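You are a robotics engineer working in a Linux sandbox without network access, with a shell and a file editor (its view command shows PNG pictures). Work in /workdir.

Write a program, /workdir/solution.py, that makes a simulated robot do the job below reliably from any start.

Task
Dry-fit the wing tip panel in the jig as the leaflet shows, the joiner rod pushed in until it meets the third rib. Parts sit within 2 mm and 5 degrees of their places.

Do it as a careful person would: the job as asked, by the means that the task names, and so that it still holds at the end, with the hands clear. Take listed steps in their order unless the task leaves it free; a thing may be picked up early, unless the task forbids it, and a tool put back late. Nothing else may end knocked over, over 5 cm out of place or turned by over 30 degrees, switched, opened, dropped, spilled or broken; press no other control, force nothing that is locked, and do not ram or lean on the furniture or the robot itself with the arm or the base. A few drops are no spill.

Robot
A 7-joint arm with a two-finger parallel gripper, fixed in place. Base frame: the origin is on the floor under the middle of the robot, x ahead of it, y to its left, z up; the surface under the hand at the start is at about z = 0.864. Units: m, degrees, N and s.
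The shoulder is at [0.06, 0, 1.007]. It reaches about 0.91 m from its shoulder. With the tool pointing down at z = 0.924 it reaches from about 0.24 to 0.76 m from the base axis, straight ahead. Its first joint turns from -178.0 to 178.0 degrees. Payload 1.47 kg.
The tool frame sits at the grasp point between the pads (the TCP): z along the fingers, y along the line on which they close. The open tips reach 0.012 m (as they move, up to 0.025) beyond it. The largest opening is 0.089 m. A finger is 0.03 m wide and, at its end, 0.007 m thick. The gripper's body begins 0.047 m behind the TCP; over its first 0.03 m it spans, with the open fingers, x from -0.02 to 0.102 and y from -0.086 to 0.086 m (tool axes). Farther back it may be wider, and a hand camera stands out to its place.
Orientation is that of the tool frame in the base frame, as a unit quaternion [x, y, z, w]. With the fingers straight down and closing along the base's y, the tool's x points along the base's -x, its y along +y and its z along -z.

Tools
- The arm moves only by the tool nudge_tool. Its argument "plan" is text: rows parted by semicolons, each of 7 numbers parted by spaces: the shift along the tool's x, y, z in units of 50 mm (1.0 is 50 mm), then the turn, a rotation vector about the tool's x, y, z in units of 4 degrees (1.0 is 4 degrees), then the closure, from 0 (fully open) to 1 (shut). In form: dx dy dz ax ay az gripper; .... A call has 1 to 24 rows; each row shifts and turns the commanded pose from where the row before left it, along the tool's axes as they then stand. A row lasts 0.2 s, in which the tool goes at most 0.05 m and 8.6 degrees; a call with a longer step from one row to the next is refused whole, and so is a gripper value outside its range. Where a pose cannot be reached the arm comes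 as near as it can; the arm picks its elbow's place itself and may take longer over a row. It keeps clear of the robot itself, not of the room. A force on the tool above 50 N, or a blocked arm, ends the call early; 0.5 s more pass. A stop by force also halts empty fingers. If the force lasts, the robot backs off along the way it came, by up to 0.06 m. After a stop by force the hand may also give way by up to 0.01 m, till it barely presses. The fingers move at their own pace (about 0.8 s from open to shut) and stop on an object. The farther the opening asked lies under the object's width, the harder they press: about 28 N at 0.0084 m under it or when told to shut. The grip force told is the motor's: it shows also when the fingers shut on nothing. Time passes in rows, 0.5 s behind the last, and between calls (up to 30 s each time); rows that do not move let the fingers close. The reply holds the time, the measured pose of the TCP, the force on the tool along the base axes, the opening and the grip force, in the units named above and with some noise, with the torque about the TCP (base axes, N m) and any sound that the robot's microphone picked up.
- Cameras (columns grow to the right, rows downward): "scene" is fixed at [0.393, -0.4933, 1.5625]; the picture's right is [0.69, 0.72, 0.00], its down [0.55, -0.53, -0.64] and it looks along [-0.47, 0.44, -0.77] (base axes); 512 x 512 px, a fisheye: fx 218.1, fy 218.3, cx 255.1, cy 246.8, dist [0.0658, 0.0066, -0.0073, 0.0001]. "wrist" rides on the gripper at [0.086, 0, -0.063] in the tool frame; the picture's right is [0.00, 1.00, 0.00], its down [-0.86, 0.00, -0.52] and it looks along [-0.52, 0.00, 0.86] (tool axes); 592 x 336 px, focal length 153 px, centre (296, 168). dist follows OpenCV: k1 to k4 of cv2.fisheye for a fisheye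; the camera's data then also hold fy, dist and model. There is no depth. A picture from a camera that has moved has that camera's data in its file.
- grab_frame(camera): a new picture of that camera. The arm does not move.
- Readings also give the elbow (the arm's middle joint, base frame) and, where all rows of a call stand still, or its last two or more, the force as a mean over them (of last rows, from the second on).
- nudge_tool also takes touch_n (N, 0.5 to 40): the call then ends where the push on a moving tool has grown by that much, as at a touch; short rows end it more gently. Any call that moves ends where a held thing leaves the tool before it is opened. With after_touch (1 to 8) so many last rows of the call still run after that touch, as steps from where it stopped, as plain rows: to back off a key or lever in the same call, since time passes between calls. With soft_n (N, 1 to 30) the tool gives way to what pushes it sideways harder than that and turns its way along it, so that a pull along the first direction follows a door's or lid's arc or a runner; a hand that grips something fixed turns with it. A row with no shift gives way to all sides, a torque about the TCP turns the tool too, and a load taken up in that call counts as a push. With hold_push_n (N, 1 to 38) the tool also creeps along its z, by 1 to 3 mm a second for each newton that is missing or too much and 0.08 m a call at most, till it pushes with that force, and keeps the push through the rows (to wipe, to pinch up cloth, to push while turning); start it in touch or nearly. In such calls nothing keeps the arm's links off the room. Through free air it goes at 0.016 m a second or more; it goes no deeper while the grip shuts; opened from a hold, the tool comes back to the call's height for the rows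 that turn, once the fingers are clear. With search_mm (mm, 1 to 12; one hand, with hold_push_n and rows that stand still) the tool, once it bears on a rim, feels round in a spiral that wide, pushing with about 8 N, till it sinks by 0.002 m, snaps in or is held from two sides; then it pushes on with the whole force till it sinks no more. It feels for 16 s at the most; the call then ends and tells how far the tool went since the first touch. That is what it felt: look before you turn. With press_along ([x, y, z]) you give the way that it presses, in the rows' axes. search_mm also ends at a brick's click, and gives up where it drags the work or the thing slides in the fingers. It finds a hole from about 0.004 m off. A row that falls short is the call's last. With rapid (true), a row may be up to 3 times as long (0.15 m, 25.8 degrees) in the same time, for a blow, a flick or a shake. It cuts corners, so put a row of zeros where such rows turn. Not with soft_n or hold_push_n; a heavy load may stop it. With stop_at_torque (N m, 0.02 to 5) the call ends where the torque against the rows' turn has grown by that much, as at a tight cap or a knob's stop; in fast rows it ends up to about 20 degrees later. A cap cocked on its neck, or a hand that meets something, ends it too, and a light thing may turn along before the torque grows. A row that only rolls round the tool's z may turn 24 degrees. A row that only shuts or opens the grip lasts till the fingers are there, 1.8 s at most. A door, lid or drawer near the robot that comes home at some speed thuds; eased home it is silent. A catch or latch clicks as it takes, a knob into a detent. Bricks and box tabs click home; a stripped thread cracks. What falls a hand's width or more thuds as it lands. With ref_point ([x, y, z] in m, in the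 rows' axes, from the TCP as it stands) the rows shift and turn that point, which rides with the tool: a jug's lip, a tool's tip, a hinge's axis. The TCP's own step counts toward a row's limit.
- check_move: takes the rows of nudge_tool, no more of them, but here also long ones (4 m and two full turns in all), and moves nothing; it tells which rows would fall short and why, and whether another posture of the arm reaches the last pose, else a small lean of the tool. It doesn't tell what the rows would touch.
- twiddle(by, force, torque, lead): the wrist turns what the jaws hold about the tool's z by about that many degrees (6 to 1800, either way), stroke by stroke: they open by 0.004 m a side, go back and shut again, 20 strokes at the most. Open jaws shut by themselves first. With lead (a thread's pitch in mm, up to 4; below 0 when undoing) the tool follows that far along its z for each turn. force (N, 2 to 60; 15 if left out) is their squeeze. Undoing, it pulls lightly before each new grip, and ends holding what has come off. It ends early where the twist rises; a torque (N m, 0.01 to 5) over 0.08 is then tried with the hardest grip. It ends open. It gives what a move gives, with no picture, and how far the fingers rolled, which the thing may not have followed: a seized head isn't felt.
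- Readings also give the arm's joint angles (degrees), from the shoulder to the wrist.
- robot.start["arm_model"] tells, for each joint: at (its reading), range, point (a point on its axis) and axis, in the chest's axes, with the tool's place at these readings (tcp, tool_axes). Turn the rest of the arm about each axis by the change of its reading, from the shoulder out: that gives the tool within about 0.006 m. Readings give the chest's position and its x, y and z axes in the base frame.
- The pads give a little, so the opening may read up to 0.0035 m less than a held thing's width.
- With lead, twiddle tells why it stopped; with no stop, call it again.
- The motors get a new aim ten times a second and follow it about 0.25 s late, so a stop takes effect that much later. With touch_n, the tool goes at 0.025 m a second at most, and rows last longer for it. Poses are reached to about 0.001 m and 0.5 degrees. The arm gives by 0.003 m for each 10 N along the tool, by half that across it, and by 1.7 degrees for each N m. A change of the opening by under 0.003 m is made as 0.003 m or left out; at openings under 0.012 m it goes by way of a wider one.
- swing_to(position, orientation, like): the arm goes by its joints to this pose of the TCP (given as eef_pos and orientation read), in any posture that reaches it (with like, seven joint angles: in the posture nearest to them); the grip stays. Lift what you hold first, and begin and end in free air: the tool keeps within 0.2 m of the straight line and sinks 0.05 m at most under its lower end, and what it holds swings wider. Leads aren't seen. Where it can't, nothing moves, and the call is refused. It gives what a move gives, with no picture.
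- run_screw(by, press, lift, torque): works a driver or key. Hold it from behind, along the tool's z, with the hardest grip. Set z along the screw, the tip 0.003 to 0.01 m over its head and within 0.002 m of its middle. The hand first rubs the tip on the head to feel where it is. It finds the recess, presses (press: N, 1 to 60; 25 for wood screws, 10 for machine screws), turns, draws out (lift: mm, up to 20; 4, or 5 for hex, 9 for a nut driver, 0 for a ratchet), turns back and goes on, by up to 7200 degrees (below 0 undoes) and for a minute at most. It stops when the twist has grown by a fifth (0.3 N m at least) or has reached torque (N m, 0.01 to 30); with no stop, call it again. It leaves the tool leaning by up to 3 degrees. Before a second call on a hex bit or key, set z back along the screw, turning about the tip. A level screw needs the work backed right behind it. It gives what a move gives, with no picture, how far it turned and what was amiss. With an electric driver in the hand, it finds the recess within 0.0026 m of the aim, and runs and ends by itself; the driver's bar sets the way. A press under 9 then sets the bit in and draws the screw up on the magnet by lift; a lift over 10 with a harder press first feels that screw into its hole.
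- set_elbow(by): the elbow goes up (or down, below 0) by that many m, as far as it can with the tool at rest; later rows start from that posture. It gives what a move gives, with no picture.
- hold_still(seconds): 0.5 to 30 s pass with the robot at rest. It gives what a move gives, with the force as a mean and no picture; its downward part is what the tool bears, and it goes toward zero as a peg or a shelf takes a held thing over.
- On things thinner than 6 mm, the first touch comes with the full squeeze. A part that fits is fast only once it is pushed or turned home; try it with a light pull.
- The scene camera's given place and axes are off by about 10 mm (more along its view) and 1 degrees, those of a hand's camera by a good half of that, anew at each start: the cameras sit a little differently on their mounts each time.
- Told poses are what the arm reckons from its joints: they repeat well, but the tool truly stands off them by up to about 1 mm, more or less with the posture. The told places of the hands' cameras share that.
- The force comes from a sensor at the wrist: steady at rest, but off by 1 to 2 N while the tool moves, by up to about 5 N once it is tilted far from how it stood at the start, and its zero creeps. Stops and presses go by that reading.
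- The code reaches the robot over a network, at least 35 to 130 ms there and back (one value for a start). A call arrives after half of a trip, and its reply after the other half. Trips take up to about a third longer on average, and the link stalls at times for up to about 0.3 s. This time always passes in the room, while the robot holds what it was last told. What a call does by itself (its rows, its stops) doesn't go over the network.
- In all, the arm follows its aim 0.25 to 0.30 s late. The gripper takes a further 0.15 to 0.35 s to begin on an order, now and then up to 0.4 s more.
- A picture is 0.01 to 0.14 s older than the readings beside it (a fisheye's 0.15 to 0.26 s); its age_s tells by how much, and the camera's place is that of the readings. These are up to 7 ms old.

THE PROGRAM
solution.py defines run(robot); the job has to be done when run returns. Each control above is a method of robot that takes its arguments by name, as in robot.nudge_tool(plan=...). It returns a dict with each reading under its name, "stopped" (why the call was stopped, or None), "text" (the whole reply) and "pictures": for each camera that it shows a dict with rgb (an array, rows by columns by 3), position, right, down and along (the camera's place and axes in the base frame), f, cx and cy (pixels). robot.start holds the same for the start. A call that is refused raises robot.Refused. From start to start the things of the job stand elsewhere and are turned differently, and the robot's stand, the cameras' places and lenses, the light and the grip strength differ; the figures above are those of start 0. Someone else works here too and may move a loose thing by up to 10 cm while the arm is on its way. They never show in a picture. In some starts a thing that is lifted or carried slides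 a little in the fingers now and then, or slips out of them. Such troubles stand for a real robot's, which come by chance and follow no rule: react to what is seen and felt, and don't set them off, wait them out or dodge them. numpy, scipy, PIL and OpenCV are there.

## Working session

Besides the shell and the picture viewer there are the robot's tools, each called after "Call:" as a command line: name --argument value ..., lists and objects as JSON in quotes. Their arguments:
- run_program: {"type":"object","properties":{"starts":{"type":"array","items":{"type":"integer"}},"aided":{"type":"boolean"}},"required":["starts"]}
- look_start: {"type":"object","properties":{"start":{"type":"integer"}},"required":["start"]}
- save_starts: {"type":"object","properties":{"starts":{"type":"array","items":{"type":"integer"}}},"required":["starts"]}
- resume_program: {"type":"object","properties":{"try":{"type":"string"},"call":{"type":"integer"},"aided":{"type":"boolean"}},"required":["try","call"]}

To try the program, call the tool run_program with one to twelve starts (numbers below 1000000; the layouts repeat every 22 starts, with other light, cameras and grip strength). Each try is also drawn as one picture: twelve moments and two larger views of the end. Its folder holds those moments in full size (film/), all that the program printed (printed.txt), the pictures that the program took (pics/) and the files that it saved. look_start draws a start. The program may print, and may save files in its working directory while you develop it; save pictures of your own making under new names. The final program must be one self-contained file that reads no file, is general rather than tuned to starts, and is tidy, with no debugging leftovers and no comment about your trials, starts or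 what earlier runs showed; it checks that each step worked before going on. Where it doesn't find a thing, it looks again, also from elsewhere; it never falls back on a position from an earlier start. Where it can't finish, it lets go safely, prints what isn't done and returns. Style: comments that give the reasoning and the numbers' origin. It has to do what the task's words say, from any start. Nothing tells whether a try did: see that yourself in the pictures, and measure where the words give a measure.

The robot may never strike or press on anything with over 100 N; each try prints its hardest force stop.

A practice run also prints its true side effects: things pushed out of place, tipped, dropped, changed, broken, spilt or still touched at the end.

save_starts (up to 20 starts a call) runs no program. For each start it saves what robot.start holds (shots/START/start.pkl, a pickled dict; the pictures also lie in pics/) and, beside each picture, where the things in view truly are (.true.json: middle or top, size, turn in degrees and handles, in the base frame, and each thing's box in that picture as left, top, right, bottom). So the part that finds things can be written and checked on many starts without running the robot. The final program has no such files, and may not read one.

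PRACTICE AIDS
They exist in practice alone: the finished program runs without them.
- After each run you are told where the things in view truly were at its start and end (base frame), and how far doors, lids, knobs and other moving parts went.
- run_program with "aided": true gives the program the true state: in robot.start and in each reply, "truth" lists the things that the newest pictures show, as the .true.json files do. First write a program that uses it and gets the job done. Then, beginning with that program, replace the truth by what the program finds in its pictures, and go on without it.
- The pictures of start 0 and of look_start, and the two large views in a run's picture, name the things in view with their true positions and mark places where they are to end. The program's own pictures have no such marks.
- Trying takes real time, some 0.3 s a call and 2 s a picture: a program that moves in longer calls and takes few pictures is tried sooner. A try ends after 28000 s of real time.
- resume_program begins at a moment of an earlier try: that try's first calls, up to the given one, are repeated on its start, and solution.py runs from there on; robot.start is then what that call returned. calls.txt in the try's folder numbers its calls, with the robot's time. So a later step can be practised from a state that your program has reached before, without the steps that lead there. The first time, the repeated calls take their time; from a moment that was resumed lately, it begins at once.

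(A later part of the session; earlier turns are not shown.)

```bash
cd /workdir; cat src/30_vision.py src/40_arm.py
```

```text
# ---------------------------------------------------------------- seeing

# The hand's frame stands upright between the fingertips, with x toward the camera.
# Nearly shut, the tips reach 25 mm beyond the tool frame, which points down.
TOOL = frame(z=25, roll=180)


def tip_height(opening):
    """How far the fingertips stand over the hand's origin; the fingers swing on an arc."""
    return np.interp(opening, [0, 8, 13, 27, 36, 60, 89], [0.8, -0.1, -0.3, -0.1, 0.5, 4.5, 12.8])


def hand_shape(opening):
    """Fingers, links and palm, with a margin: what the hand hides from its own camera."""
    inner, tip = opening / 2 - 1, tip_height(opening) - 1.5
    side = [(inner, tip), (inner + 10, tip), (inner + 11, tip + 15), (inner + 17, tip + 20),
            (inner + 22, tip + 40), (95, 66), (95, 90), (inner, 90)]
    return [Prism([(sign * y, z) for y, z in side], 0, -17, 17) for sign in (1, -1)] + [box(-25, 25, -95, 95, 66, 120)]


def ramp(values, low, high):
    return np.clip((values - low) / (high - low), 0, 1)


def sample(image, pixels, method=cv2.INTER_LINEAR):
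    pixels = np.clip(pixels, -10, 2000).astype(np.float32)
    return cv2.remap(image, pixels[..., 0], pixels[..., 1], method, borderMode=cv2.BORDER_REPLICATE)


class Camera:
    """The wrist camera's lens, and its place on the hand as told at first and as measured later."""

    def __init__(self, picture, hand):
        self.told = self.mount = inv(hand) @ self.told_pose(picture)
        self.focal = picture["f"]
        self.centre = np.array([picture["cx"], picture["cy"]]) - 0.5     # pixel middles count from 0

    @staticmethod
    def told_pose(picture):
        pose = np.eye(4)
        axes = np.column_stack([picture["right"], picture["down"], picture["along"]])
        pose[:3, :3] = Rotation.from_matrix(axes).as_matrix()
        pose[:3, 3] = 1000 * np.array(picture["position"])
        return pose


class View:
    """One wrist picture and the pose of the hand that took it."""

    def __init__(self, camera, picture, hand, opening):
        self.camera, self.hand = camera, hand.copy()
        # The camera's axes are told with one more decimal than the tool's quaternion.
        self.hand[:3, :3] = (Camera.told_pose(picture) @ inv(camera.told))[:3, :3]
        self.image = picture["rgb"].astype(np.float32) / 255
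        # The lens blurs the light itself, so only in linear values do edges keep their place.
        self.light = self.image ** 2.2
        self.gripper = Body(hand_shape(opening), self.hand)

    @property
    def eye(self):
        return self.hand @ self.camera.mount

    def pixels(self, points):
        local = carry(inv(self.eye), points)
        return local[..., :2] / np.maximum(local[..., 2:], 1e-3) * self.camera.focal + self.camera.centre

    def shows(self, points, bodies=()):
        """Which points lie inside the picture, with neither the hand nor these bodies in the way."""
        pixels = self.pixels(points)
        shown = np.all((pixels > 4) & (pixels < np.array(self.image.shape[1::-1]) - 5), axis=1)
        for body in (self.gripper, *bodies):
            left = np.flatnonzero(shown)
            back = inv(body.pose)
            starts = carry(back, points[left])
            ways = carry(back, self.eye[:3, 3]) - starts
            ways /= norm(ways, axis=1, keepdims=True)
            for prism in body.shape:
                shown[left[prism.blocks(starts + 0.3 * ways, ways)]] = False
        return shown

    def outline(self, pose, parts, others=(), spacing=2.5):
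        """Points on the edges that should show of the parts (bodies within the frame at pose),
        in that frame, and the edges' normals in the picture."""
        edges = []
        for part in parts:
            own = np.vstack([prism.edges for prism in part.shape]) @ part.pose[:3, :3].T
            own[:, :2] += part.pose[:3, 3]
            edges.append(own)
        edges = np.vstack(edges)
        ends = self.pixels(carry(pose, edges[:, :2]))
        counts = np.clip(norm(ends[:, 1] - ends[:, 0], axis=1) / spacing, 0.6, 150).round().astype(int)
        edges = np.repeat(edges, counts, axis=0)
        share = np.concatenate([(np.arange(count) + 0.5) / count for count in counts])
        along = edges[:, 1] - edges[:, 0]
        points = edges[:, 0] + share[:, None] * along
        facing = np.einsum("nij,nj->ni", edges[:, 2:], carry(inv(pose), self.eye[:3, 3]) - points) > 0
        sharp = np.sum(edges[:, 2] * edges[:, 3], axis=1) < 0.6
        keep = np.flatnonzero((facing[:, 0] != facing[:, 1]) | (facing[:, 0] & sharp))
        placed = [Body(part.shape, pose @ part.pose) for part in parts]
        keep = keep[self.shows(carry(pose, points[keep]), [*placed, *others])]
        points, along = points[keep], along[keep]
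        run = self.pixels(carry(pose, points + 0.01 * along)) - self.pixels(carry(pose, points))
        return points, run[:, ::-1] * [-1, 1] / (norm(run, axis=1, keepdims=True) + 1e-12)

    def nearest_edges(self, pixels, normals, reach):
        """How far along each normal the nearest good edge lies (px), and a weight for it."""
        steps = np.arange(-reach - 1, reach + 1.01, 0.25)
        line = pixels[:, None] + steps[:, None] * normals[:, None]
        aside = (normals[:, ::-1] * [-1, 1])[:, None]
        profile = sum(sample(self.light, line + shift * aside, cv2.INTER_CUBIC) for shift in (-0.8, 0, 0.8)) / 3
        # Contrast counts relative to the brightness, since the arm's shadow is deep.
        bright = np.abs(profile).mean(axis=(1, 2))[:, None] + 1e-3
        contrast = norm(profile[:, 4:] - profile[:, :-4], axis=2) / (bright + 0.2 * np.sqrt(bright))
        before, peak, after, steps = contrast[:, :-2], contrast[:, 1:-1], contrast[:, 2:], steps[3:-3]
        merit = peak * ((peak >= before) & (peak > after)) * np.exp(-(steps / reach) ** 2)
        best = np.arange(len(pixels)), merit.argmax(axis=1)
        bend = np.minimum(before[best] - 2 * peak[best] + after[best], -1e-9)
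        offsets = steps[best[1]] + np.clip(0.125 * (before[best] - after[best]) / bend, -0.25, 0.25)
        return offsets, ramp(peak[best], 0.1, 0.4) * (merit[best] > 0)

    def edge_strength(self, pixels, normals):
        """0 to 1: how clearly an edge with that normal runs through each pixel."""
        smooth = cv2.GaussianBlur(self.image, (0, 0), 0.6)
        scale = cv2.blur(self.image.mean(axis=2), (5, 5))[..., None] + 0.2
        dx, dy = (sample(cv2.Sobel(smooth, -1, *way, scale=1 / 8) / scale, pixels) for way in ((1, 0), (0, 1)))
        nx, ny = normals.astype(np.float32).T[..., None]
        clear = np.maximum(norm(dx * nx + dy * ny, axis=-1) - norm(dy * nx - dx * ny, axis=-1), 0)
        return clear / (clear + 0.12)


def alone(shape):
    return [Body(shape, np.eye(4))]


def slopes(function, count):
    """The function's value at zero and its derivatives there, on a last axis."""
    value = function(np.zeros(count))
    return value, np.stack([(function(step) - value) / 0.01 for step in 0.01 * np.eye(count)], axis=-1)


def robust_step(residuals, jacobian, weights, scale, sigma, prior):
    """One weighted least squares step that outliers hardly pull on. The unknowns stand at
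    prior and are held to zero with the spreads in sigma. Also gives the spreads that are left."""
    hold = 1 / np.maximum(sigma, 1e-4) ** 2
    step = np.zeros(len(hold))
    for _ in range(6):
        # An edge point is good to about 0.4 px, as neighbours share their errors.
        trust = weights / (1 + ((residuals - jacobian @ step) / scale) ** 2) / 0.4 ** 2
        matrix = jacobian.T @ (trust[:, None] * jacobian) + np.diag(hold)
        step = np.linalg.solve(matrix, jacobian.T @ (trust * residuals) - hold * prior)
    return step, np.sqrt(np.diag(inv(matrix)))


Fit = namedtuple("Fit", "pose support spread")


def fit(views, pose, parts, sigma, others=(), reaches=(2, 1.5, 1.25)):
    """Moves a group of parts till their edges lie on those in the views. Sigma tells how far the
    pose may be off in its own axes; support is the share of the edges that were found."""
    guess, support, spread = pose, 0.0, np.array(sigma, float)
    for reach in reaches:
        found = []
        for view in views:
            points, normals = view.outline(pose, parts, others)
            if len(points):
                pixels, jacobian = slopes(lambda six: view.pixels(carry(pose @ twist(six), points)), 6)
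                found.append((*view.nearest_edges(pixels, normals, reach), np.einsum("ni,nij->nj", normals, jacobian)))
        if sum(len(entry[0]) for entry in found) < 8:
            return Fit(guess, 0.0, np.array(sigma, float))
        offsets, weights, jacobian = map(np.concatenate, zip(*found))
        step, spread = robust_step(offsets, jacobian, weights, reach / 3, sigma, untwist(inv(guess) @ pose))
        pose = pose @ twist(step)
        support = np.mean((np.abs(offsets - jacobian @ step) < 0.7) & (weights > 0.2))
    return Fit(pose, support, spread)


def comb(view, pose, parts, spans, steps, others=()):
    """Tries every pose on a grid round the given one, spans to either side in its own six axes.
    Gives the pose whose edges lie best on the picture's, and how well they do."""
    points, normals = view.outline(pose, parts, others)
    if len(points) < 8:
        return pose, 0.0
    every = len(points) // 350 + 1
    points, normals = points[::every], normals[::every]
    axes = [np.arange(-np.ceil(span / step), np.ceil(span / step) + 1) * step
            for span, step in zip(spans, np.broadcast_to(steps, 6))]
    grid = np.stack(np.meshgrid(*axes), axis=-1).reshape(-1, 6)
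    scores = []
    for some in np.array_split(grid, len(grid) // 1500 + 1):
        turned = points @ Rotation.from_rotvec(some[:, 3:], degrees=True).as_matrix().transpose(0, 2, 1)
        scores.append(view.edge_strength(view.pixels(carry(pose, turned + some[:, None, :3])), normals).mean(axis=1))
    scores = np.concatenate(scores)
    return pose @ twist(grid[scores.argmax()]), scores.max()


class Map:
    """What a view shows of a level plane, as if seen from straight above."""
    CELL = 2.5

    def __init__(self, view, middle, radius):
        self.middle = np.array(middle, float)
        ticks = np.arange(-int(radius / self.CELL), int(radius / self.CELL) + 1) * self.CELL
        self.points = self.middle + np.stack(np.meshgrid(ticks, ticks, [0.0]), axis=-1)[:, :, 0]
        self.shown = view.shows(self.points.reshape(-1, 3)).reshape(len(ticks), -1)
        self.rgb = sample(cv2.GaussianBlur(view.image, (0, 0), 0.5), view.pixels(self.points))

    def patches(self, likeness, length, width, count=3):
        """The best places for a rectangle that is alike inside and unlike round its rim, as
        (contrast, pose), with the pose's x along the length."""
        likeness = (likeness * self.shown).astype(np.float32)
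        size, hub = likeness.shape, (len(likeness) // 2,) * 2
        inner = np.array([int(length / self.CELL) | 1, int(width / self.CELL) | 1])
        outer = inner + 10
        best, heading = np.full(size, -1.0), np.zeros(size)
        for yaw in range(0, 180, 3):
            turn = cv2.getRotationMatrix2D(hub, yaw, 1)
            turned = cv2.warpAffine(likeness, turn, size)
            inside, around = (cv2.boxFilter(turned, -1, cells.tolist(), normalize=False, borderType=cv2.BORDER_CONSTANT)
                              for cells in (inner, outer))
            contrast = inside / inner.prod() - (around - inside) / (outer.prod() - inner.prod())
            contrast = cv2.warpAffine(contrast, turn, size, flags=cv2.INTER_LINEAR | cv2.WARP_INVERSE_MAP)
            heading[contrast > best] = yaw
            best = np.maximum(best, contrast)
        found = []
        for _ in range(count):
            cell = np.unravel_index(best.argmax(), size)
            found.append((best[cell], frame(*self.points[cell], heading[cell])))
            best[norm(self.points - self.points[cell], axis=2) < 0.6 * length] = -1
        return found


def blueness(rgb):
    """Blue over red: about 0.35 for the bench, 0.6 for balsa, 1 for paper and 1.3 for the stands."""
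    return rgb[..., 2] / (rgb[..., 0] + 0.01)


def paper_white(rgb):
    return ramp(blueness(rgb), 0.72, 0.85) * ramp(rgb.min(axis=-1), 0.3, 0.5)


def stand_blue(rgb):
    """Grey-blue, with the gaps filled where ribs or sticks lie on it."""
    blue = cv2.blur(ramp(blueness(rgb), 1.0, 1.15) * ramp(rgb[..., 2], 0.12, 0.2), (2, 2))
    return cv2.morphologyEx(blue, cv2.MORPH_CLOSE, cv2.getStructuringElement(cv2.MORPH_ELLIPSE, (13, 13)))


def balsa_pale(rgb):
    return ramp(blueness(rgb), 0.42, 0.6) * ramp(-blueness(rgb), -0.9, -0.78) * ramp(rgb[..., 0], 0.2, 0.5)


def calibrate(camera, views, seen, height):
    """Measures the camera's mount from views of the jig with the hand turned different
    ways. Seen holds the jig's pose as each view has it, height is the plan's as the fingertips
    felt it. Gives the jig's pose."""
    marks = []
    for view, pose in zip(views, seen):
        points, normals = view.outline(pose, alone(JIG))
        pixels = view.pixels(carry(pose, points))
        offsets, weights = view.nearest_edges(pixels, normals, 1.25)
        marks.append((points, normals, pixels + offsets[:, None] * normals, weights))
    mount, jig = camera.mount, level(seen[-1], height)

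    def places(unknowns):
        camera.mount = mount @ twist(unknowns[:6])
        result = []
        for view, (points, normals, found, _), slip in zip(views, marks, unknowns[12:].reshape(-1, 6)):
            pose = view.hand @ twist(slip) @ inv(view.hand) @ jig @ twist(unknowns[6:12])
            result.append(np.sum((view.pixels(carry(pose, points)) - found) * normals, axis=1))
        return np.concatenate(result)

    # The mount is off by some 6 mm and 0.6 degrees, and the arm by about 0.4 mm in each posture.
    sigma = np.r_[[8] * 3, [1] * 3, 20, 20, 0.15, 0.2, 0.2, 5, np.tile([0.4] * 3 + [0.12] * 3, len(views))]
    weights, unknowns = np.concatenate([mark[3] for mark in marks]), np.zeros(len(sigma))
    for scale in (30, 3, 0.5, 0.4):
        misses, jacobian = slopes(lambda change: places(unknowns + change), len(sigma))
        unknowns = unknowns + robust_step(-misses, jacobian, weights, scale, sigma, unknowns)[0]
    if np.median(np.abs(places(unknowns))) > 0.5:
        raise Trouble("the views of the jig do not agree")
    return jig @ twist(unknowns[6:12])


# ---------------------------------------------------------------- moving

SHOULDER = np.array([60.0, 0.0])
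FULL_OPENING = 88.8


def bearing(pose):
    """The direction from the shoulder to a pose."""
    x, y = pose[:2, 3] - SHOULDER
    return np.degrees(np.arctan2(y, x))


def wrist_turn(pose):
    """The hand's heading against the arm's; the last joint follows it, and ends at 175 degrees."""
    return wrap(angles(pose)[0] - bearing(pose))


def spare_reach(pose):
    """What is left of the arm's length. By the arm model, the wrist lies 272 mm behind the fingertips
    and 76 mm nearer the shoulder, and upper arm and forearm make 649 mm."""
    up = pose[:3, 2]
    out = pose[:3, 3] + 272 * up - [*SHOULDER, 1007]
    across = out - (out @ up) * up
    return 649 - norm(out - 76 * across / norm(across))


def leaning(pose, swivel=None, least=0):
    """The pose, tilted back as far as it takes to reach it: about the y axis of the swivel frame,
    or else about the fingertips and straight toward the robot."""
    swivel = frame(*pose[:3, 3], bearing(pose)) if swivel is None else swivel
    for lean in range(least, 36):
        tilted = swivel @ frame(pitch=-lean) @ inv(swivel) @ pose
        if spare_reach(tilted) > 12:
            break
    return tilted


def above(pose, height):
    return frame(z=height) @ pose


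class Arm:
    """Moves the hand frame. Rows count from the commanded pose, so that is kept as the aim."""

    def __init__(self, robot):
        self.robot = robot
        self.closure = 0.0
        self.part = None                 # what the fingers hold
        self.note(robot.start)
        self.aim = self.pose
        self.camera = Camera(robot.start["pictures"]["wrist"], self.pose)

    def note(self, reply):
        tool = np.eye(4)
        tool[:3, :3] = Rotation.from_quat(reply["orientation"]).as_matrix()
        tool[:3, 3] = 1000 * np.array(reply["eef_pos"])
        self.pose = tool @ inv(TOOL)
        self.opening = 1000 * reply["grip_width"]
        self.force = np.array(reply["contact_force"], float)
        self.torque = np.array(reply["torque"], float)
        self.reply = reply

    def holds(self, part):
        """The pads give by up to 0.6 mm on these parts, and the ribs differ by as much."""
        return self.closure == 1 and abs(self.opening - part.width) < 1.5

    def check_hold(self):
        if self.part and not self.holds(self.part):
            part, self.part = self.part, None
            raise Dropped(f"the {part.name} slipped out of the fingers")

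    def look(self):
        picture = self.robot.grab_frame(camera="wrist")["pictures"]["wrist"]
        return View(self.camera, picture, self.pose, self.opening)

    def way_to(self, goal, stride):
        """Poses along the straight line. The wrist turns the way round that avoids its stop, and the
        lean is carried over apart from that turn, so that it keeps pointing at the robot."""
        start, end = (np.r_[pose[:3, 3], untwist(pose @ inv(level(pose)))[3:], angles(pose)[0]] for pose in (self.aim, goal))
        end[6] = start[6] + wrap(bearing(goal) - bearing(self.aim)) + wrist_turn(goal) - wrist_turn(self.aim)
        count = int(max(norm(end[:3] - start[:3]) / stride, norm(end[3:] - start[3:]) / 8)) + 1
        return [twist(step[:6]) @ frame(yaw=step[6]) for step in np.linspace(start, end, count + 1)[1:]]

    def plan(self, poses):
        rows = []
        for before, after in zip([self.aim, *poses], poses):
            row = untwist(inv(before @ TOOL) @ after @ TOOL) / [50, 50, 50, 4, 4, 4]
            rows.append(" ".join(f"{value:.5f}" for value in (*row, self.closure)))
        return "; ".join(rows)

    def follow(self, poses, **options):
        """Runs through the poses, one row each. Tells why the robot stopped early, if it did."""
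        for first in range(0, len(poses), 24):
            some = poses[first:first + 24]
            self.note(self.robot.nudge_tool(plan=self.plan(some), **options))
            if self.reply["stopped"]:
                # The hand gives way after a stop, so only its place tells where the commanded pose is now.
                self.aim = min([self.aim, *some], key=lambda pose: norm(pose[:3, 3] - self.pose[:3, 3])).copy()
                self.aim[:3, 3] = self.pose[:3, 3]
                break
            self.aim = some[-1]
        self.check_hold()
        return self.reply["stopped"]

    def go(self, goal, stride=40):
        """A move through free air. What it misses by tells how far the aim had drifted."""
        for _ in range(2):
            stopped = self.follow(self.way_to(goal, stride))
            miss = untwist(inv(goal) @ self.pose)
            if not stopped and norm(miss[:3]) < 2.5 and norm(miss[3:]) < 1.5:
                return
            if stopped:
                break
            self.square_up()
        raise Trouble(f"the arm did not get through ({stopped or 'out of reach'})")

    def swing(self, goal, like=None):
        """A move by the joints, as a rule into the posture with the elbow up and the wrist unwound."""
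        tool = goal @ TOOL
        like = like or [bearing(goal), 10, 0, 90, 0, 80, -wrist_turn(goal)]
        self.note(self.robot.swing_to(position=(tool[:3, 3] / 1000).tolist(), like=[float(angle) for angle in like],
                                      orientation=Rotation.from_matrix(tool[:3, :3]).as_quat().tolist()))
        self.aim = self.pose if self.reply["stopped"] else goal
        self.check_hold()

    def square_up(self):
        """Each touch leaves some doubt about the commanded pose. A swing on the spot sets it anew."""
        self.swing(self.pose, self.reply["joint angles"])

    def rise(self, z, stride=40):
        if self.aim[2, 3] < z - 0.5:
            self.go(leaning(above(self.aim, z - self.aim[2, 3])), stride)

    def travel(self, goal, clear):
        """Up to a clear height, across and down; the way up is saved if the hand is over the goal already."""
        if norm((goal - self.aim)[:2, 3]) > 12 or norm(untwist(inv(goal) @ self.aim)[3:]) > 5:
            self.rise(clear)
        self.go(leaning(above(goal, max(min(clear, self.aim[2, 3]) - goal[2, 3], 0))))
        if self.aim[2, 3] > goal[2, 3] + 0.5 and self.feel(goal, 6, 20):
            raise Trouble("the hand met something on its way down")

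    def feel(self, goal, force, stride=5):
        """Moves till the push has grown by that force; tells whether it met something."""
        return bool(self.follow(self.way_to(goal, stride), touch_n=force))

    def touch(self, goal, force, stride=3):
        """As feel, for a measurement: noise may stop the hand in the air, but hardly twice in one place."""
        for _ in range(8):
            before = self.pose
            if not self.feel(goal, force, stride):
                return False
            if norm((self.pose - before)[:3, 3]) < 1:
                return True
        return False

    def set_opening(self, opening):
        self.closure = float(np.clip(1 - opening / FULL_OPENING, 0, 1))

    def grip(self, opening):
        """Works the fingers with the arm at rest."""
        self.set_opening(opening)
        self.follow([self.aim] * 3)
```

```bash
cd /workdir; cat src/50_job.py
```

```text
# ---------------------------------------------------------------- the job

class Job:
    def __init__(self, robot):
        self.arm = Arm(robot)
        self.first_view = View(self.arm.camera, robot.start["pictures"]["wrist"], self.arm.pose, self.arm.opening)
        self.jig = None
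        self.bench = BENCH_Z
        self.white = None                # the plan's colour in this camera
        self.stands = {}                 # the stands' poses as last seen, by name
        self.waiting = list(PARTS)       # parts that are still on their stands
        self.fitted = []                 # bodies in the jig's frame
        self.source = None               # the hand's pose where it took what it holds

    def jig_candidates(self):
        """White patches of the plan's size, from where the arm starts and then from all round."""
        arm, view = self.arm, self.first_view
        for turn in (0, 0, 50, -100, 150, -200):
            if view is None:
                arm.swing(frame(*SHOULDER, BENCH_Z + 300, bearing(self.first_view.hand) + turn) @ frame(400))
                view = arm.look()
            plane = Map(view, [*SHOULDER, BENCH_Z + BOARD], 900)
            for contrast, pose in plane.patches(paper_white(plane.rgb), 330, 190, count=2):
                if contrast > 0.35 and norm(pose[:2, 3] - SHOULDER) < 750:
                    yield pose
            view = None

    def find_jig(self):
        arm = self.arm
        for rough in self.jig_candidates():
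            arm.swing(frame(*rough[:2, 3], rough[2, 3] + 200, bearing(rough)) @ frame(-50))
            view = arm.look()
            plane = Map(view, rough[:3, 3], 330)
            rough = plane.patches(paper_white(plane.rgb), 330, 190)[0][1]
            # The blocks on the plan tell the root end from the tip.
            seen = max((self.spot_jig(view, rough @ frame(yaw=yaw), 3) for yaw in (0, 180)), key=lambda f: f.support)
            if seen.support > 0.55:
                return view, seen.pose
        raise Trouble("the jig is nowhere to be seen")

    def spot_jig(self, view, rough, turn):
        """Till it is measured, the camera may stand up to 15 mm off its told place, so the search is wide."""
        pose, _ = comb(view, rough, alone(JIG), (24, 24, 15, 0, 0, turn), (2, 2, 3, 1, 1, 1.5))
        return fit([view], pose, alone(JIG), (5, 5, 5, 1, 1, 1), reaches=(3, 2, 1.5, 1.25))

    def survey(self):
        """Finds the jig, feels its height and measures the camera on it."""
        arm = self.arm
        view, rough = self.find_jig()
        views, seen = [view], [rough]
        rough = level(rough, BENCH_Z + BOARD)
        arm.set_opening(0)
        # Turning the hand shows where the camera stands, and moving it along the jig which way it faces.
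        for x, y, z, yaw in ((0, -10, 70, 0), (-90, -20, 70, 90), (0, -10, 70, 180), (110, -20, 70, 90), (50, 0, 25, 90)):
            arm.go(leaning(rough @ frame(x, y, z, yaw)))
            view = arm.look()
            found = self.spot_jig(view, seen[-1], 1)
            print('   jig', six(inv(seen[-1]) @ found.pose), found.support)
            if found.support > 0.5:
                views.append(view)
                seen.append(found.pose)
        if len(views) < 5:
            raise Trouble("the jig was lost from sight")
        if not arm.touch(rough @ frame(50, 0, -12, 90), 1.5):
            raise Trouble("the fingertips did not meet the plan")
        height = arm.pose[2, 3] + tip_height(arm.opening)
        self.jig = level(calibrate(arm.camera, views, seen, height))
        print('   survey', six(self.jig), untwist(inv(arm.camera.told) @ arm.camera.mount))
        self.bench = height - BOARD
        self.white = np.median(Map(views[0], self.jig[:3, 3], 60).rgb, axis=(0, 1))
        arm.rise(height + 60)
        arm.square_up()

    # ------------------------------------------------------------ finding the parts

    def load(self, stand):
        """A stand with the parts that are still on it."""
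        bodies = [Body(part.shape, part.stored) for part in self.waiting if part.stand is stand]
        return bodies + (alone(stand.shape) if stand.shape else [])

    def spot(self, view, stand):
        """The poses at which a view seems to show that stand, the best first."""
        plane = Map(view, [*view.eye[:2, 3], self.bench + stand.height], 350)
        likeness = (stand_blue if stand.shape else balsa_pale)(plane.rgb / self.white)
        known = [(self.jig, (330, 190))] + [(self.stands[other.name], other.extent) for other in STANDS
                                            if other is not stand and other.name in self.stands]
        for pose, extent in known:
            likeness *= np.any(np.abs(carry(inv(pose), plane.points)[..., :2]) > np.divide(extent, 2), axis=-1)
        found = []
        for contrast, patch in plane.patches(likeness, *stand.patch):
            for yaw in stand.yaws if contrast > 0.12 else ():
                rough = level(patch, self.bench) @ frame(yaw=yaw)
                pose, _ = comb(view, rough, self.load(stand), (36, 30, 0, 0, 0, 12), 2)
                found.append(fit([view], pose, self.load(stand), (4, 4, 0.3, 0.1, 0.1, 3), reaches=(3, 2, 1.5, 1.25)))
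        return [seen.pose for seen in sorted(found, key=lambda seen: -seen.support) if seen.support > 0.68]

    def sightings(self, stand):
        """Where a stand may be: where it was seen last, then whatever shows from places round the jig."""
        arm = self.arm
        spots = [self.jig @ frame(x, y) for x, y in
                 ((0, -190), (270, -90), (-270, -130), (-330, -20), (-150, -220), (150, -220), (250, 40), (-430, -130))]
        if stand.name in self.stands:
            yield self.stands[stand.name]
            spots.insert(0, self.stands.pop(stand.name))
        for spot in spots:
            arm.set_opening(FULL_OPENING)
            arm.travel(leaning(frame(*spot[:2, 3], self.bench + 170, bearing(spot)) @ frame(-50)), self.bench + CLEAR)
            yield from self.spot(arm.look(), stand)[:2]

    def grip_on(self, part, pose):
        """The hand's pose on a part. The rod is taken by its nearer end. The tip block may lie any way
        round and far off; it is then taken low, with the camera outward, to be set down again nearer."""
        if part is JOINER_ROD:
            return leaning(max((pose @ frame(yaw=yaw) @ part.grip for yaw in (0, 180)), key=spare_reach))
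        grip = pose @ part.grip
        if part is BLOCK and (spare_reach(grip) < 12 or abs(wrist_turn(grip)) > 150):
            grip = min((pose @ frame(0, -10, 14, yaw) for yaw in (90, -90)), key=lambda grip: abs(wrist_turn(grip)))
        return leaning(grip)

    def which_way(self, rough):
        """Seen along its length the block looks much the same from either end, so it is looked at from the side."""
        arm = self.arm
        arm.set_opening(0)
        sides = (rough @ frame(0, 0, CLEAR, yaw) for yaw in (0, 180))
        arm.travel(leaning(min(sides, key=lambda hand: abs(wrist_turn(hand)))), self.bench + CLEAR)
        view, block = arm.look(), alone(TIP_BLOCK)
        ways = (comb(view, rough @ turn, block, (9, 12, 0, 0, 0, 4), 1.5)[0] for turn in (frame(), frame(0, -7, 0, 180)))
        return max((fit([view], way, block, (3, 3, 1, 0.2, 0.2, 2)) for way in ways), key=lambda seen: seen.support)

    def locate(self, part):
        """Brings the hand over a part. Gives the view from there, and the stand's and the part's pose in it."""
        arm, load = self.arm, self.load(part.stand)
        for rough in self.sightings(part.stand):
            if part is BLOCK:
                seen = self.which_way(rough)
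                print('   flips', seen.support)
                if seen.support < 0.55:
                    continue
                rough = level(seen.pose, rough[2, 3])
            arm.set_opening(part.width + part.play)
            arm.travel(leaning(above(self.grip_on(part, rough @ part.stored), 45)), self.bench + CLEAR)
            view = arm.look()
            # The search spans more than the 28 mm from slot to slot, by which the holder is easily mistaken.
            pose, _ = comb(view, rough, load, (36, 8, 0, 0, 0, 3), 1)
            stand = fit([view], pose, load, (3, 3, 1, 0.2, 0.2, 1))
            print(part.name, 'stand', six(inv(rough) @ stand.pose), stand.support)
            if stand.support > 0.6:
                self.stands[part.stand.name] = level(stand.pose, rough[2, 3])
                others = [Body(body.shape, stand.pose @ body.pose) for body in load if body.pose is not part.stored]
                pose, _ = comb(view, stand.pose @ part.stored, alone(part.shape), (3, 1, 0, 0, 0, 0), 0.5, others)
                seen = fit([view], pose, alone(part.shape), (1, 1, 0.3, 0.3, 0.2, 0.5), others)
                print('   part', six(inv(stand.pose @ part.stored) @ seen.pose), seen.support)
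                if seen.support > 0.35:
                    return view, stand.pose, level(seen.pose)
        raise Trouble(f"the {part.name} is nowhere to be seen")

    def sort_ribs(self):
        """The ribs in the order of their stations: the two bored ones, which are dark, come first."""
        view, holder, _ = self.locate(HELD_RIBS[1])
        # Green over red on a rib's back is 0.7 for the dark plywood and 0.8 for balsa, in light or shade.
        back = np.linspace([0, 30, 19], [0, 60, 10.2], 20)
        colours = [np.median(sample(view.image, view.pixels(carry(holder @ rib.stored, back))[None])[0], axis=0) / self.white
                   for rib in HELD_RIBS]
        order = np.argsort([green / red for red, green, _ in colours])
        return [HELD_RIBS[slot] for slot in (*sorted(order[:2]), *sorted(order[2:]))]

    # ------------------------------------------------------------ taking and letting go

    def take(self, part, pose):
        """Takes a part that lies at that pose and lifts it clear. Gives its pose in the hand, or None for a miss."""
        arm = self.arm
        grip = self.grip_on(part, pose)
        if part is JOINER_ROD and (inv(pose) @ grip)[0, 3] > 0:
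            pose = pose @ frame(yaw=180)
        arm.set_opening(part.width + part.play)
        arm.travel(leaning(above(grip, 28)), self.bench + CLEAR)
        if not arm.feel(grip, 3):
            arm.grip(0)
        print('   grip', arm.opening, arm.force, six(inv(grip) @ arm.pose), 'on part', six(inv(pose) @ grip))
        if not arm.holds(part):
            self.release(part)
            return None
        # The jaws centre the part and square it; its place along and between them stays as it lay.
        hold = inv(pose) @ arm.pose
        square = frame(yaw=90 * round(angles(hold)[0] / 90))
        hold = inv(square) @ hold
        arm.part, self.source = part, arm.aim
        arm.go(leaning(above(arm.aim, 25)), 8)
        arm.rise(self.bench + CLEAR)
        return inv(square @ frame(hold[0, 3], 0, hold[2, 3], pitch=angles(hold)[1]))

    def pick(self, part):
        """Fetches a part from its stand. If the fingers miss it, it has been moved, and is looked for again."""
        for _ in range(4):
            held = self.take(part, self.locate(part)[2])
            if held is not None:
                self.waiting = [other for other in self.waiting if other is not part]
                return held
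        raise Trouble(f"the fingers did not get hold of the {part.name}")

    def put_back(self):
        """Returns what the hand holds to where it was taken."""
        arm, part = self.arm, self.arm.part
        self.withdraw()
        arm.travel(leaning(above(self.source, 25)), self.bench + CLEAR)
        self.seat(level(self.source), inv(self.source) @ level(self.source), [1.5 * ALONG, 1.5 * ACROSS] * 2, 3)
        self.release(part)

    def release(self, part):
        self.arm.part = None
        self.arm.grip(part.width + part.play)
        self.withdraw()

    def withdraw(self):
        arm = self.arm
        arm.follow(arm.way_to(above(arm.aim, 25), 10))
        arm.square_up()
        arm.rise(self.bench + CLEAR)
```

```bash
cd /workdir; cat src/60_fit.py; cat src/90_debug.py exp/e5.py
```

```text
    # ------------------------------------------------------------ setting parts into the jig

    def jig_in(self, view, loose):
        """The jig as one view has it. The arm's small errors change with its posture, so whatever is
        measured against the jig is taken from the same picture."""
        built = [Body(body.shape, self.jig @ body.pose) for body in self.fitted]
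        return fit([view], self.jig, alone(JIG), (1, 1, 0.5, 0.1, 0.1, 0.3), [loose, *built]).pose

    def present(self, part, held, place, height):
        """Holds a part over its place and looks from there. Gives the view, the jig and the part in the hand."""
        arm = self.arm
        arm.travel(leaning(above(self.jig @ place, height) @ inv(held)), self.bench + CLEAR)
        view = arm.look()
        seen = fit([view], view.hand, [Body(part.shape, held)], (1, 0.4, 0.4, 0.3, 0.4, 0.3))
        jig = self.jig_in(view, Body(part.shape, seen.pose @ held))
        print('   in hand', untwist(inv(view.hand) @ seen.pose), seen.support, arm.opening, 'jig', untwist(inv(self.jig) @ jig))
        return view, level(jig, self.jig[2, 3]), inv(view.hand) @ seen.pose @ held

    def offset(self, goal, held):
        return untwist(inv(goal) @ self.arm.pose @ held)

    def sweep(self, about, move):
        """Bears lightly on what is in the way and slides to and fro, so that an edge drops into its gap.
        Move is a shift and turn in the frame about; the slide ends where the gap's wall stops it."""
        arm = self.arm
        start = above(arm.aim, -1)
        arm.follow([start])
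        stopped = arm.follow([about @ twist(share * move) @ inv(about) @ start
                              for share in (0.5, 1, 0.5, 0, -0.5, -1, -0.5, 0)], touch_n=4)
        print('      sweep', move, bool(stopped), about[:3, :3].T @ arm.force)

    def seat(self, goal, held, moves, within, probe=(0, 0, 0), tilt=frame(), beyond=2):
        """Lowers a held part to its goal. Where it stops short, it is swept by one of the moves after the other,
        till the probe point is within that height of its place. Gives the height that is left."""
        arm = self.arm
        for move in (*moves, None):
            touched = arm.feel(goal @ level(inv(goal) @ arm.aim @ held, -beyond) @ tilt @ inv(held), 2, 3)
            height = carry(inv(goal) @ arm.pose @ held, probe)[2] - probe[2]
            print('    down', touched, round(height, 1), self.offset(goal, held), goal[:3, :3].T @ arm.force)
            if height < within or move is None:
                return height
            self.sweep(goal, move)

    def press(self, point, moves):
        """Feels with the shut fingertips how far a part's top stands over that point of the jig. A part that stands
        proud is rubbed to and fro, so that it slides off whatever it rides on. The hand leans, so only the
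        tips' edge on the robot's side bears."""
        arm, spot = self.arm, self.jig @ frame(*point)
        hand = leaning(spot @ frame(0, 7, -tip_height(0), 180), spot @ frame(yaw=90), least=12)
        arm.set_opening(0)
        arm.travel(leaning(above(hand, 14)), self.bench + CLEAR)
        print('   press', point)
        height = self.seat(spot, inv(hand) @ spot, moves, 1, beyond=4)
        self.withdraw()
        return height

    def put_spar(self, part, place, held):
        arm = self.arm
        _, jig, held = self.present(part, held, place, 30)
        goal = jig @ place
        # The root post is taller than the stop at the tip, so the spar can be run up to it first.
        arm.go(goal @ frame(3, 0, 30) @ inv(held))
        arm.feel(goal @ frame(3, 0, 17) @ inv(held), 2)
        arm.feel(goal @ frame(-4, 0, 17) @ inv(held), 1.5)
        print('    post', self.offset(goal, held))
        arm.follow([goal @ frame(self.offset(goal, held)[0] + 0.6, 0, 17) @ inv(held)])
        return self.seat(goal, held, [2 * ALONG, 2 * ACROSS, 3 * ALONG, 3 * ACROSS], 3) < 5.5

    def put_edge(self, part, place, held):
        arm = self.arm
        # Front edge first: tilted like that it comes down behind the front guides with its tail still high.
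        tilt = frame(0, -11.5, 2.2, roll=7) @ frame(0, 13)
        _, jig, held = self.present(part, held, place @ tilt, 12)
        goal = jig @ place @ level(tilt)
        arm.go(above(jig @ place @ tilt, 10) @ inv(held))
        self.seat(goal, held, [2.5 * ALONG] * 2, 1, tilt=frame(roll=7))
        arm.feel(jig @ frame(0, -5) @ inv(jig) @ arm.aim, 4)
        print('    guides', self.offset(goal, held), goal[:3, :3].T @ arm.force, goal[:3, :3].T @ arm.torque)
        return True

    def put_rib(self, part, place, held):
        arm, station = self.arm, place[0, 3]
        view, jig, held = self.present(part, held, place, 26)
        # Spar and trailing edge have some play, so the rib is aimed at slot and notch as they lie.
        others = [Body(part.shape, view.hand @ held), Body(JIG, jig)] + [Body(b.shape, jig @ b.pose) for b in self.fitted[2:]]
        spar, edge = (fit([view], jig @ body.pose, alone(body.shape), (0.6, 0.3, 0.2, 0.2, 0.05, 0.15), others)
                      for body in self.fitted[:2])
        slot, notch = carry(inv(jig) @ spar.pose, [station, 0, 0]), carry(inv(jig) @ edge.pose, [station, -10, 0])
        print('   slot', slot - [station, SPAR_Y, 0], spar.support, 'notch', notch - [station, 62.3, 0], edge.support)
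        goal = jig @ frame(*slot[:2], 0, -np.degrees(np.arctan2(*(notch - slot)[:2])))
        held = held @ frame(0, SPAR_Y - RIB_Y)
        # The tail is kept up till the slot is on the spar: dragged to and fro it would tip the trailing edge over.
        raised = frame(roll=2.5)
        arm.go(above(goal, 24) @ raised @ inv(held))
        if self.seat(goal, held, [2 * ACROSS, 2 * ALONG, 3 * ACROSS, 3 * ALONG], 5.5, tilt=raised) >= 5.5:
            return False
        self.seat(goal, held, [1.5 * ROUND, 2.5 * ROUND], 5, probe=(0, 97, 0))
        return True

    def put_block(self, part, place, held):
        arm = self.arm
        _, jig, held = self.present(part, held, frame(2) @ place, 34)
        goal = jig @ place @ frame(0, SPAR_Y - RIB_Y)
        held = held @ frame(0, SPAR_Y - RIB_Y)
        # It passes the last rib's crown at a distance, and closes up to it over the spar.
        arm.go(goal @ frame(2, 0, 34) @ inv(held))
        arm.feel(goal @ frame(2, 0, 23) @ inv(held), 2)
        arm.feel(goal @ frame(0, 0, 21) @ inv(held), 2)
        # One finger comes down on that rib, which leaves the block to slide the rest of the way.
        rest = 27 - inv(held)[2, 3]
        height = self.seat(goal, held, [2 * ACROSS, 1.5 * ALONG, 3 * ACROSS, 1.5 * ROUND, 2.5 * ALONG], rest + 1.2)
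        arm.follow([above(arm.aim, 1)])
        return height < 14

    def put_stick(self, part, place, held):
        _, jig, held = self.present(part, held, place, 22)
        goal = jig @ place
        self.arm.go(above(goal, 14) @ inv(held))
        return self.seat(goal, held, [2 * ACROSS, 2.5 * ALONG, ROUND, 3 * ACROSS], 2) < 4

    def install(self, part, place, put, marks):
        """Fetches a part, puts it in and feels at the marks whether it is down. One that is not is taken up
        and put in again."""
        proud = None
        for attempt in range(6):
            try:
                if proud is None:
                    held = self.fetch_block() if part is BLOCK else self.pick(part)
                else:
                    held = self.take(part, above(self.jig @ place, proud))
                    if held is None:
                        raise Trouble(f"the {part.name} is lost")
                # Let go too high a part may fall over, so it gets more tries in the same grip.
                for again in range(3):
                    if put(part, place, held):
                        break
                    print('    GAVE UP')
                    self.withdraw()
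            except Dropped as trouble:
                print('DROPPED', trouble)
                self.release(part)
                self.waiting += [part] * (part not in self.waiting)
                proud = None
                continue
            self.release(part)
            heights = [self.press(*mark) for mark in marks]
            print('   heights', np.round(heights, 1))
            if -3 < min(heights) and max(heights) < 1.5:
                self.fitted.append(Body(part.shape, place))
                return
            proud = max(np.mean(heights), 0)
        raise Trouble(f"the {part.name} does not go into its place")

    def fetch_block(self):
        """If the block could not be taken by its crown where it lay, it is taken afresh on the floor
        of the emptied rib holder, which is free and within easy reach."""
        arm, held = self.arm, self.pick(BLOCK)
        if norm(untwist(held @ BLOCK.grip)) < 4:
            return held
        rests = (self.stands[RIBS.name] @ frame(0, -6, 7.7, yaw) for yaw in (90, -90))
        rest = max(rests, key=lambda pose: (inv(self.jig) @ pose @ inv(held))[0, 0])
        arm.travel(above(rest, 20) @ inv(held), self.bench + CLEAR)
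        arm.feel(above(rest, -8) @ inv(held), 2)
        print('    staged', self.offset(rest, held))
        self.release(BLOCK)
        self.stands[BARE.name] = rest
        self.waiting.append(BLOCK)
        return self.pick(BLOCK)

    def thread(self, tip, face, lever):
        """Feeds the rod's tip through the bore in the rib with that face, pecking round its rim if need be.
        For that the rod swivels about a point that far behind the face."""
        arm = self.arm
        line = arm.aim @ tip @ frame(face - (inv(self.jig) @ arm.aim @ tip)[0, 3])
        for peck in range(60):
            y, z = 0.45 * np.sqrt(peck) * np.array([np.cos(2.4 * peck), np.sin(2.4 * peck)])
            aside = line @ frame(-lever) @ frame(yaw=np.degrees(y / lever), pitch=-np.degrees(z / lever)) @ frame(lever)
            arm.follow(arm.way_to(aside @ frame(-3) @ inv(tip), 5))
            before = six(inv(self.jig) @ arm.pose @ tip)
            touched = arm.feel(aside @ frame(7) @ inv(tip), 1.5)
            print('    peck', round(y, 1), round(z, 1), touched, before[1:3], six(inv(self.jig) @ arm.pose @ tip) - [face, 0, 0, 0, 0, 0], self.jig[:3, :3].T @ arm.force)
            if (inv(self.jig) @ arm.pose @ tip)[0, 3] > face + 4:
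                return
        raise Trouble("the rod does not find the bore")

    def ease(self, tip):
        """The ribs are loose, and a rod that is fed too high lifts them. So it is let down onto the bore's floor."""
        arm = self.arm
        touched = arm.feel(above(arm.aim, -3), 1, 1)
        print('    eased', touched, six(inv(self.jig) @ arm.pose @ tip), self.jig[:3, :3].T @ arm.force)

    def fit_rod(self):
        arm, part, jig = self.arm, JOINER_ROD, self.jig
        tip = self.pick(part) @ frame(65)
        # The rod is round, so the hand can lean about it to reach the far end of the jig.
        high = jig @ frame(-136, BORE[0], 25)
        tip = inv(leaning(high @ inv(tip), high @ frame(yaw=90))) @ high
        arm.travel(high @ inv(tip), self.bench + CLEAR)
        # The camera cannot tell how high the tip is in the hand; a touch on the plan can.
        touched = arm.touch(above(high, -25) @ inv(tip), 1.2, 2)
        print('    plan', touched, six(inv(jig) @ arm.pose @ tip), jig[:3, :3].T @ arm.force)
        tip = tip @ frame(z=5 - (inv(jig) @ arm.pose @ tip)[2, 3])
        arm.go(jig @ frame(-136, *BORE) @ inv(tip), 5)
        self.thread(tip, -126.5, 128)
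        self.ease(tip)
        arm.feel(arm.aim @ tip @ frame(40) @ inv(tip), 3)
        self.ease(tip)
        self.thread(tip, -76.5, 50)
        self.ease(tip)
        arm.feel(jig @ frame(-180 - (inv(jig) @ arm.pose)[0, 3]) @ inv(jig) @ arm.aim, 3)
        print('    fed', six(inv(jig) @ arm.pose @ tip), jig[:3, :3].T @ arm.force)
        arm.part = None
        arm.grip(22)
        line = jig @ frame(0, *BORE)
        arm.go(line @ frame(-28) @ inv(line) @ arm.aim, 10)
        arm.grip(0)
        pusher = leaning(line @ frame(-208, 4, -6), line @ frame(-208, 0, 0, 90))
        arm.go(pusher)
        arm.touch(line @ frame(41) @ inv(line) @ pusher, 3, 5)
        print('    pushed', six(inv(line) @ arm.pose @ frame(15.7)))
        arm.go(line @ frame(-12) @ inv(line) @ arm.aim, 10)
        self.withdraw()


# ---------------------------------------------------------------- debug
import pickle, os, time, traceback
np.set_printoptions(precision=2, suppress=True, linewidth=200)
LOG = dict(views=[], calls=[], notes=[])
def six(p): return np.r_[p[:3, 3], angles(p)]
_look = Arm.look
def look(self):
    got = {}; grab = self.robot.grab_frame
    class R:
        def grab_frame(s, **k): got.update(grab(**k)); return got
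    robot, self.robot = self.robot, R()
    try: v = _look(self)
    finally: self.robot = robot
    c = self.camera
    LOG['views'].append(dict(hand=v.hand, opening=self.opening, mount=c.mount, focal=c.focal, centre=c.centre, told=c.told, call=len(LOG['calls']), truth=got.get('truth'), t=got.get('t')))
    v.number = len(LOG['views']) - 1
    return v
Arm.look = look
_note = Arm.note
def note(self, reply):
    _note(self, reply)
    LOG['calls'].append({k: reply.get(k) for k in ('t', 'eef_pos', 'orientation', 'contact_force', 'torque', 'grip_width', 'grasp_force', 'joint angles', 'stopped', 'text', 'truth')})
Arm.note = note
def dump(): pickle.dump(LOG, open('log.pkl', 'wb'))
def keep(job, name):
    st = dict(jig=job.jig, bench=job.bench, white=job.white, stands=job.stands, waiting=[p.name for p in job.waiting],
              fitted=[([p.name for p in PARTS if p.shape is b.shape][0], b.pose) for b in job.fitted], mount=job.arm.camera.mount, told=job.arm.camera.told,
              focal=job.arm.camera.focal, centre=job.arm.camera.centre, aim=job.arm.aim, closure=job.arm.closure, extra=getattr(job, 'extra', None))
    pickle.dump(st, open(f'state_{name}.pkl', 'wb')); print('KEEP', name, 't', job.arm.reply['t'])
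def restore(robot, path):
    st = pickle.load(open('/workdir/runs/' + path, 'rb')); job = Job.__new__(Job); arm = job.arm = Arm.__new__(Arm)
    arm.robot = robot; arm.part = None; arm.closure = st['closure']; arm.note(robot.start); arm.aim = st['aim']
    c = arm.camera = Camera.__new__(Camera); c.mount, c.told, c.focal, c.centre = st['mount'], st['told'], st['focal'], st['centre']
    job.jig, job.bench, job.white, job.stands, job.extra = st['jig'], st['bench'], st['white'], st['stands'], st['extra']
    job.waiting = [p for p in PARTS if p.name in st['waiting']]
    job.fitted = [Body([p.shape for p in PARTS if p.name == n][0], pose) for n, pose in st['fitted']]
    arm.square_up(); return job
import builtins
def quiet():
    out = open('notes.txt', 'w')
    def say(*a): builtins.print(*[round(float(x), 2) if isinstance(x, (float, np.floating)) else x for x in a], file=out, flush=True)
    globals()['print'] = say

_plan = Arm.plan
def plan(self, poses):
    LOG.setdefault('plans', {})[len(LOG['calls'])] = (self.aim.copy(), [p.copy() for p in poses]); return _plan(self, poses)
Arm.plan = plan
def ends(y, z, moves): return [((x, y, z), moves) for x in (-100, 100)]
def rib_marks(x): return [((x, 45, 11.7), [1.5 * ALONG, 2.5 * ALONG]), ((x, -28, 26.9), [ACROSS])]
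M = dict(spar=ends(-39.5, 17.4, [2 * ALONG]), edge=ends(75, 3.7, [2.5 * ACROSS, 2.5 * ALONG]),
         block=[((145, -28, 26.9), [2 * ALONG, 2 * ROUND, 2 * ACROSS]), ((145, 45, 11.7), [1.5 * ALONG])],
         nose=ends(-78, 15.6, [2 * ACROSS, 2 * ALONG]), cap=ends(-40, 26.6, [2 * ACROSS, 2 * ALONG]))
def steps(job):
    def sort(): job.extra = [p.name for p in job.sort_ribs()]; print(job.extra)
    rib = lambda k: [p for p in PARTS if p.name == job.extra[k]][0]
    S = [('survey', job.survey), ('spar', lambda: job.install(MAIN_SPAR, frame(0, SPAR_Y), job.put_spar, M['spar'])),
         ('edge', lambda: job.install(EDGE, frame(0, 72.2), job.put_edge, M['edge'])), ('sort', sort)]
    S += [(f'rib{k + 1}', lambda k=k, x=x: job.install(rib(k), frame(x, RIB_Y), job.put_rib, rib_marks(x))) for k, x in enumerate(STATIONS)]
    S += [('block', lambda: job.install(BLOCK, frame(137.3, RIB_Y), job.put_block, M['block'])),
          ('nose', lambda: job.install(NOSE, frame(-10.5, -74, 13.5), job.put_stick, M['nose'])), ('cap', lambda: job.install(CAP, frame(-10.5, -35, 21), job.put_stick, M['cap'])), ('rod', job.fit_rod)]
    S += [('final', lambda: print('   heights', np.round([job.press(*m) for m in M['edge'] + rib_marks(-125) + rib_marks(-75) + M['nose'] + M['cap']], 1)))]
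    return S
def run(robot):
    quiet()
    job = restore(robot, RESUME[0] + f'/state_{RESUME[1]}.pkl') if RESUME else Job(robot); arm = job.arm
    try:
        S = steps(job); names = [n for n, f in S]
        for name, f in S[names.index(RESUME[1]) + 1 if RESUME else 0:]:
            f(); LOG['jig'] = job.jig; keep(job, name)
    except Exception as e: print(traceback.format_exc()); builtins.print(repr(e))
    dump()
```

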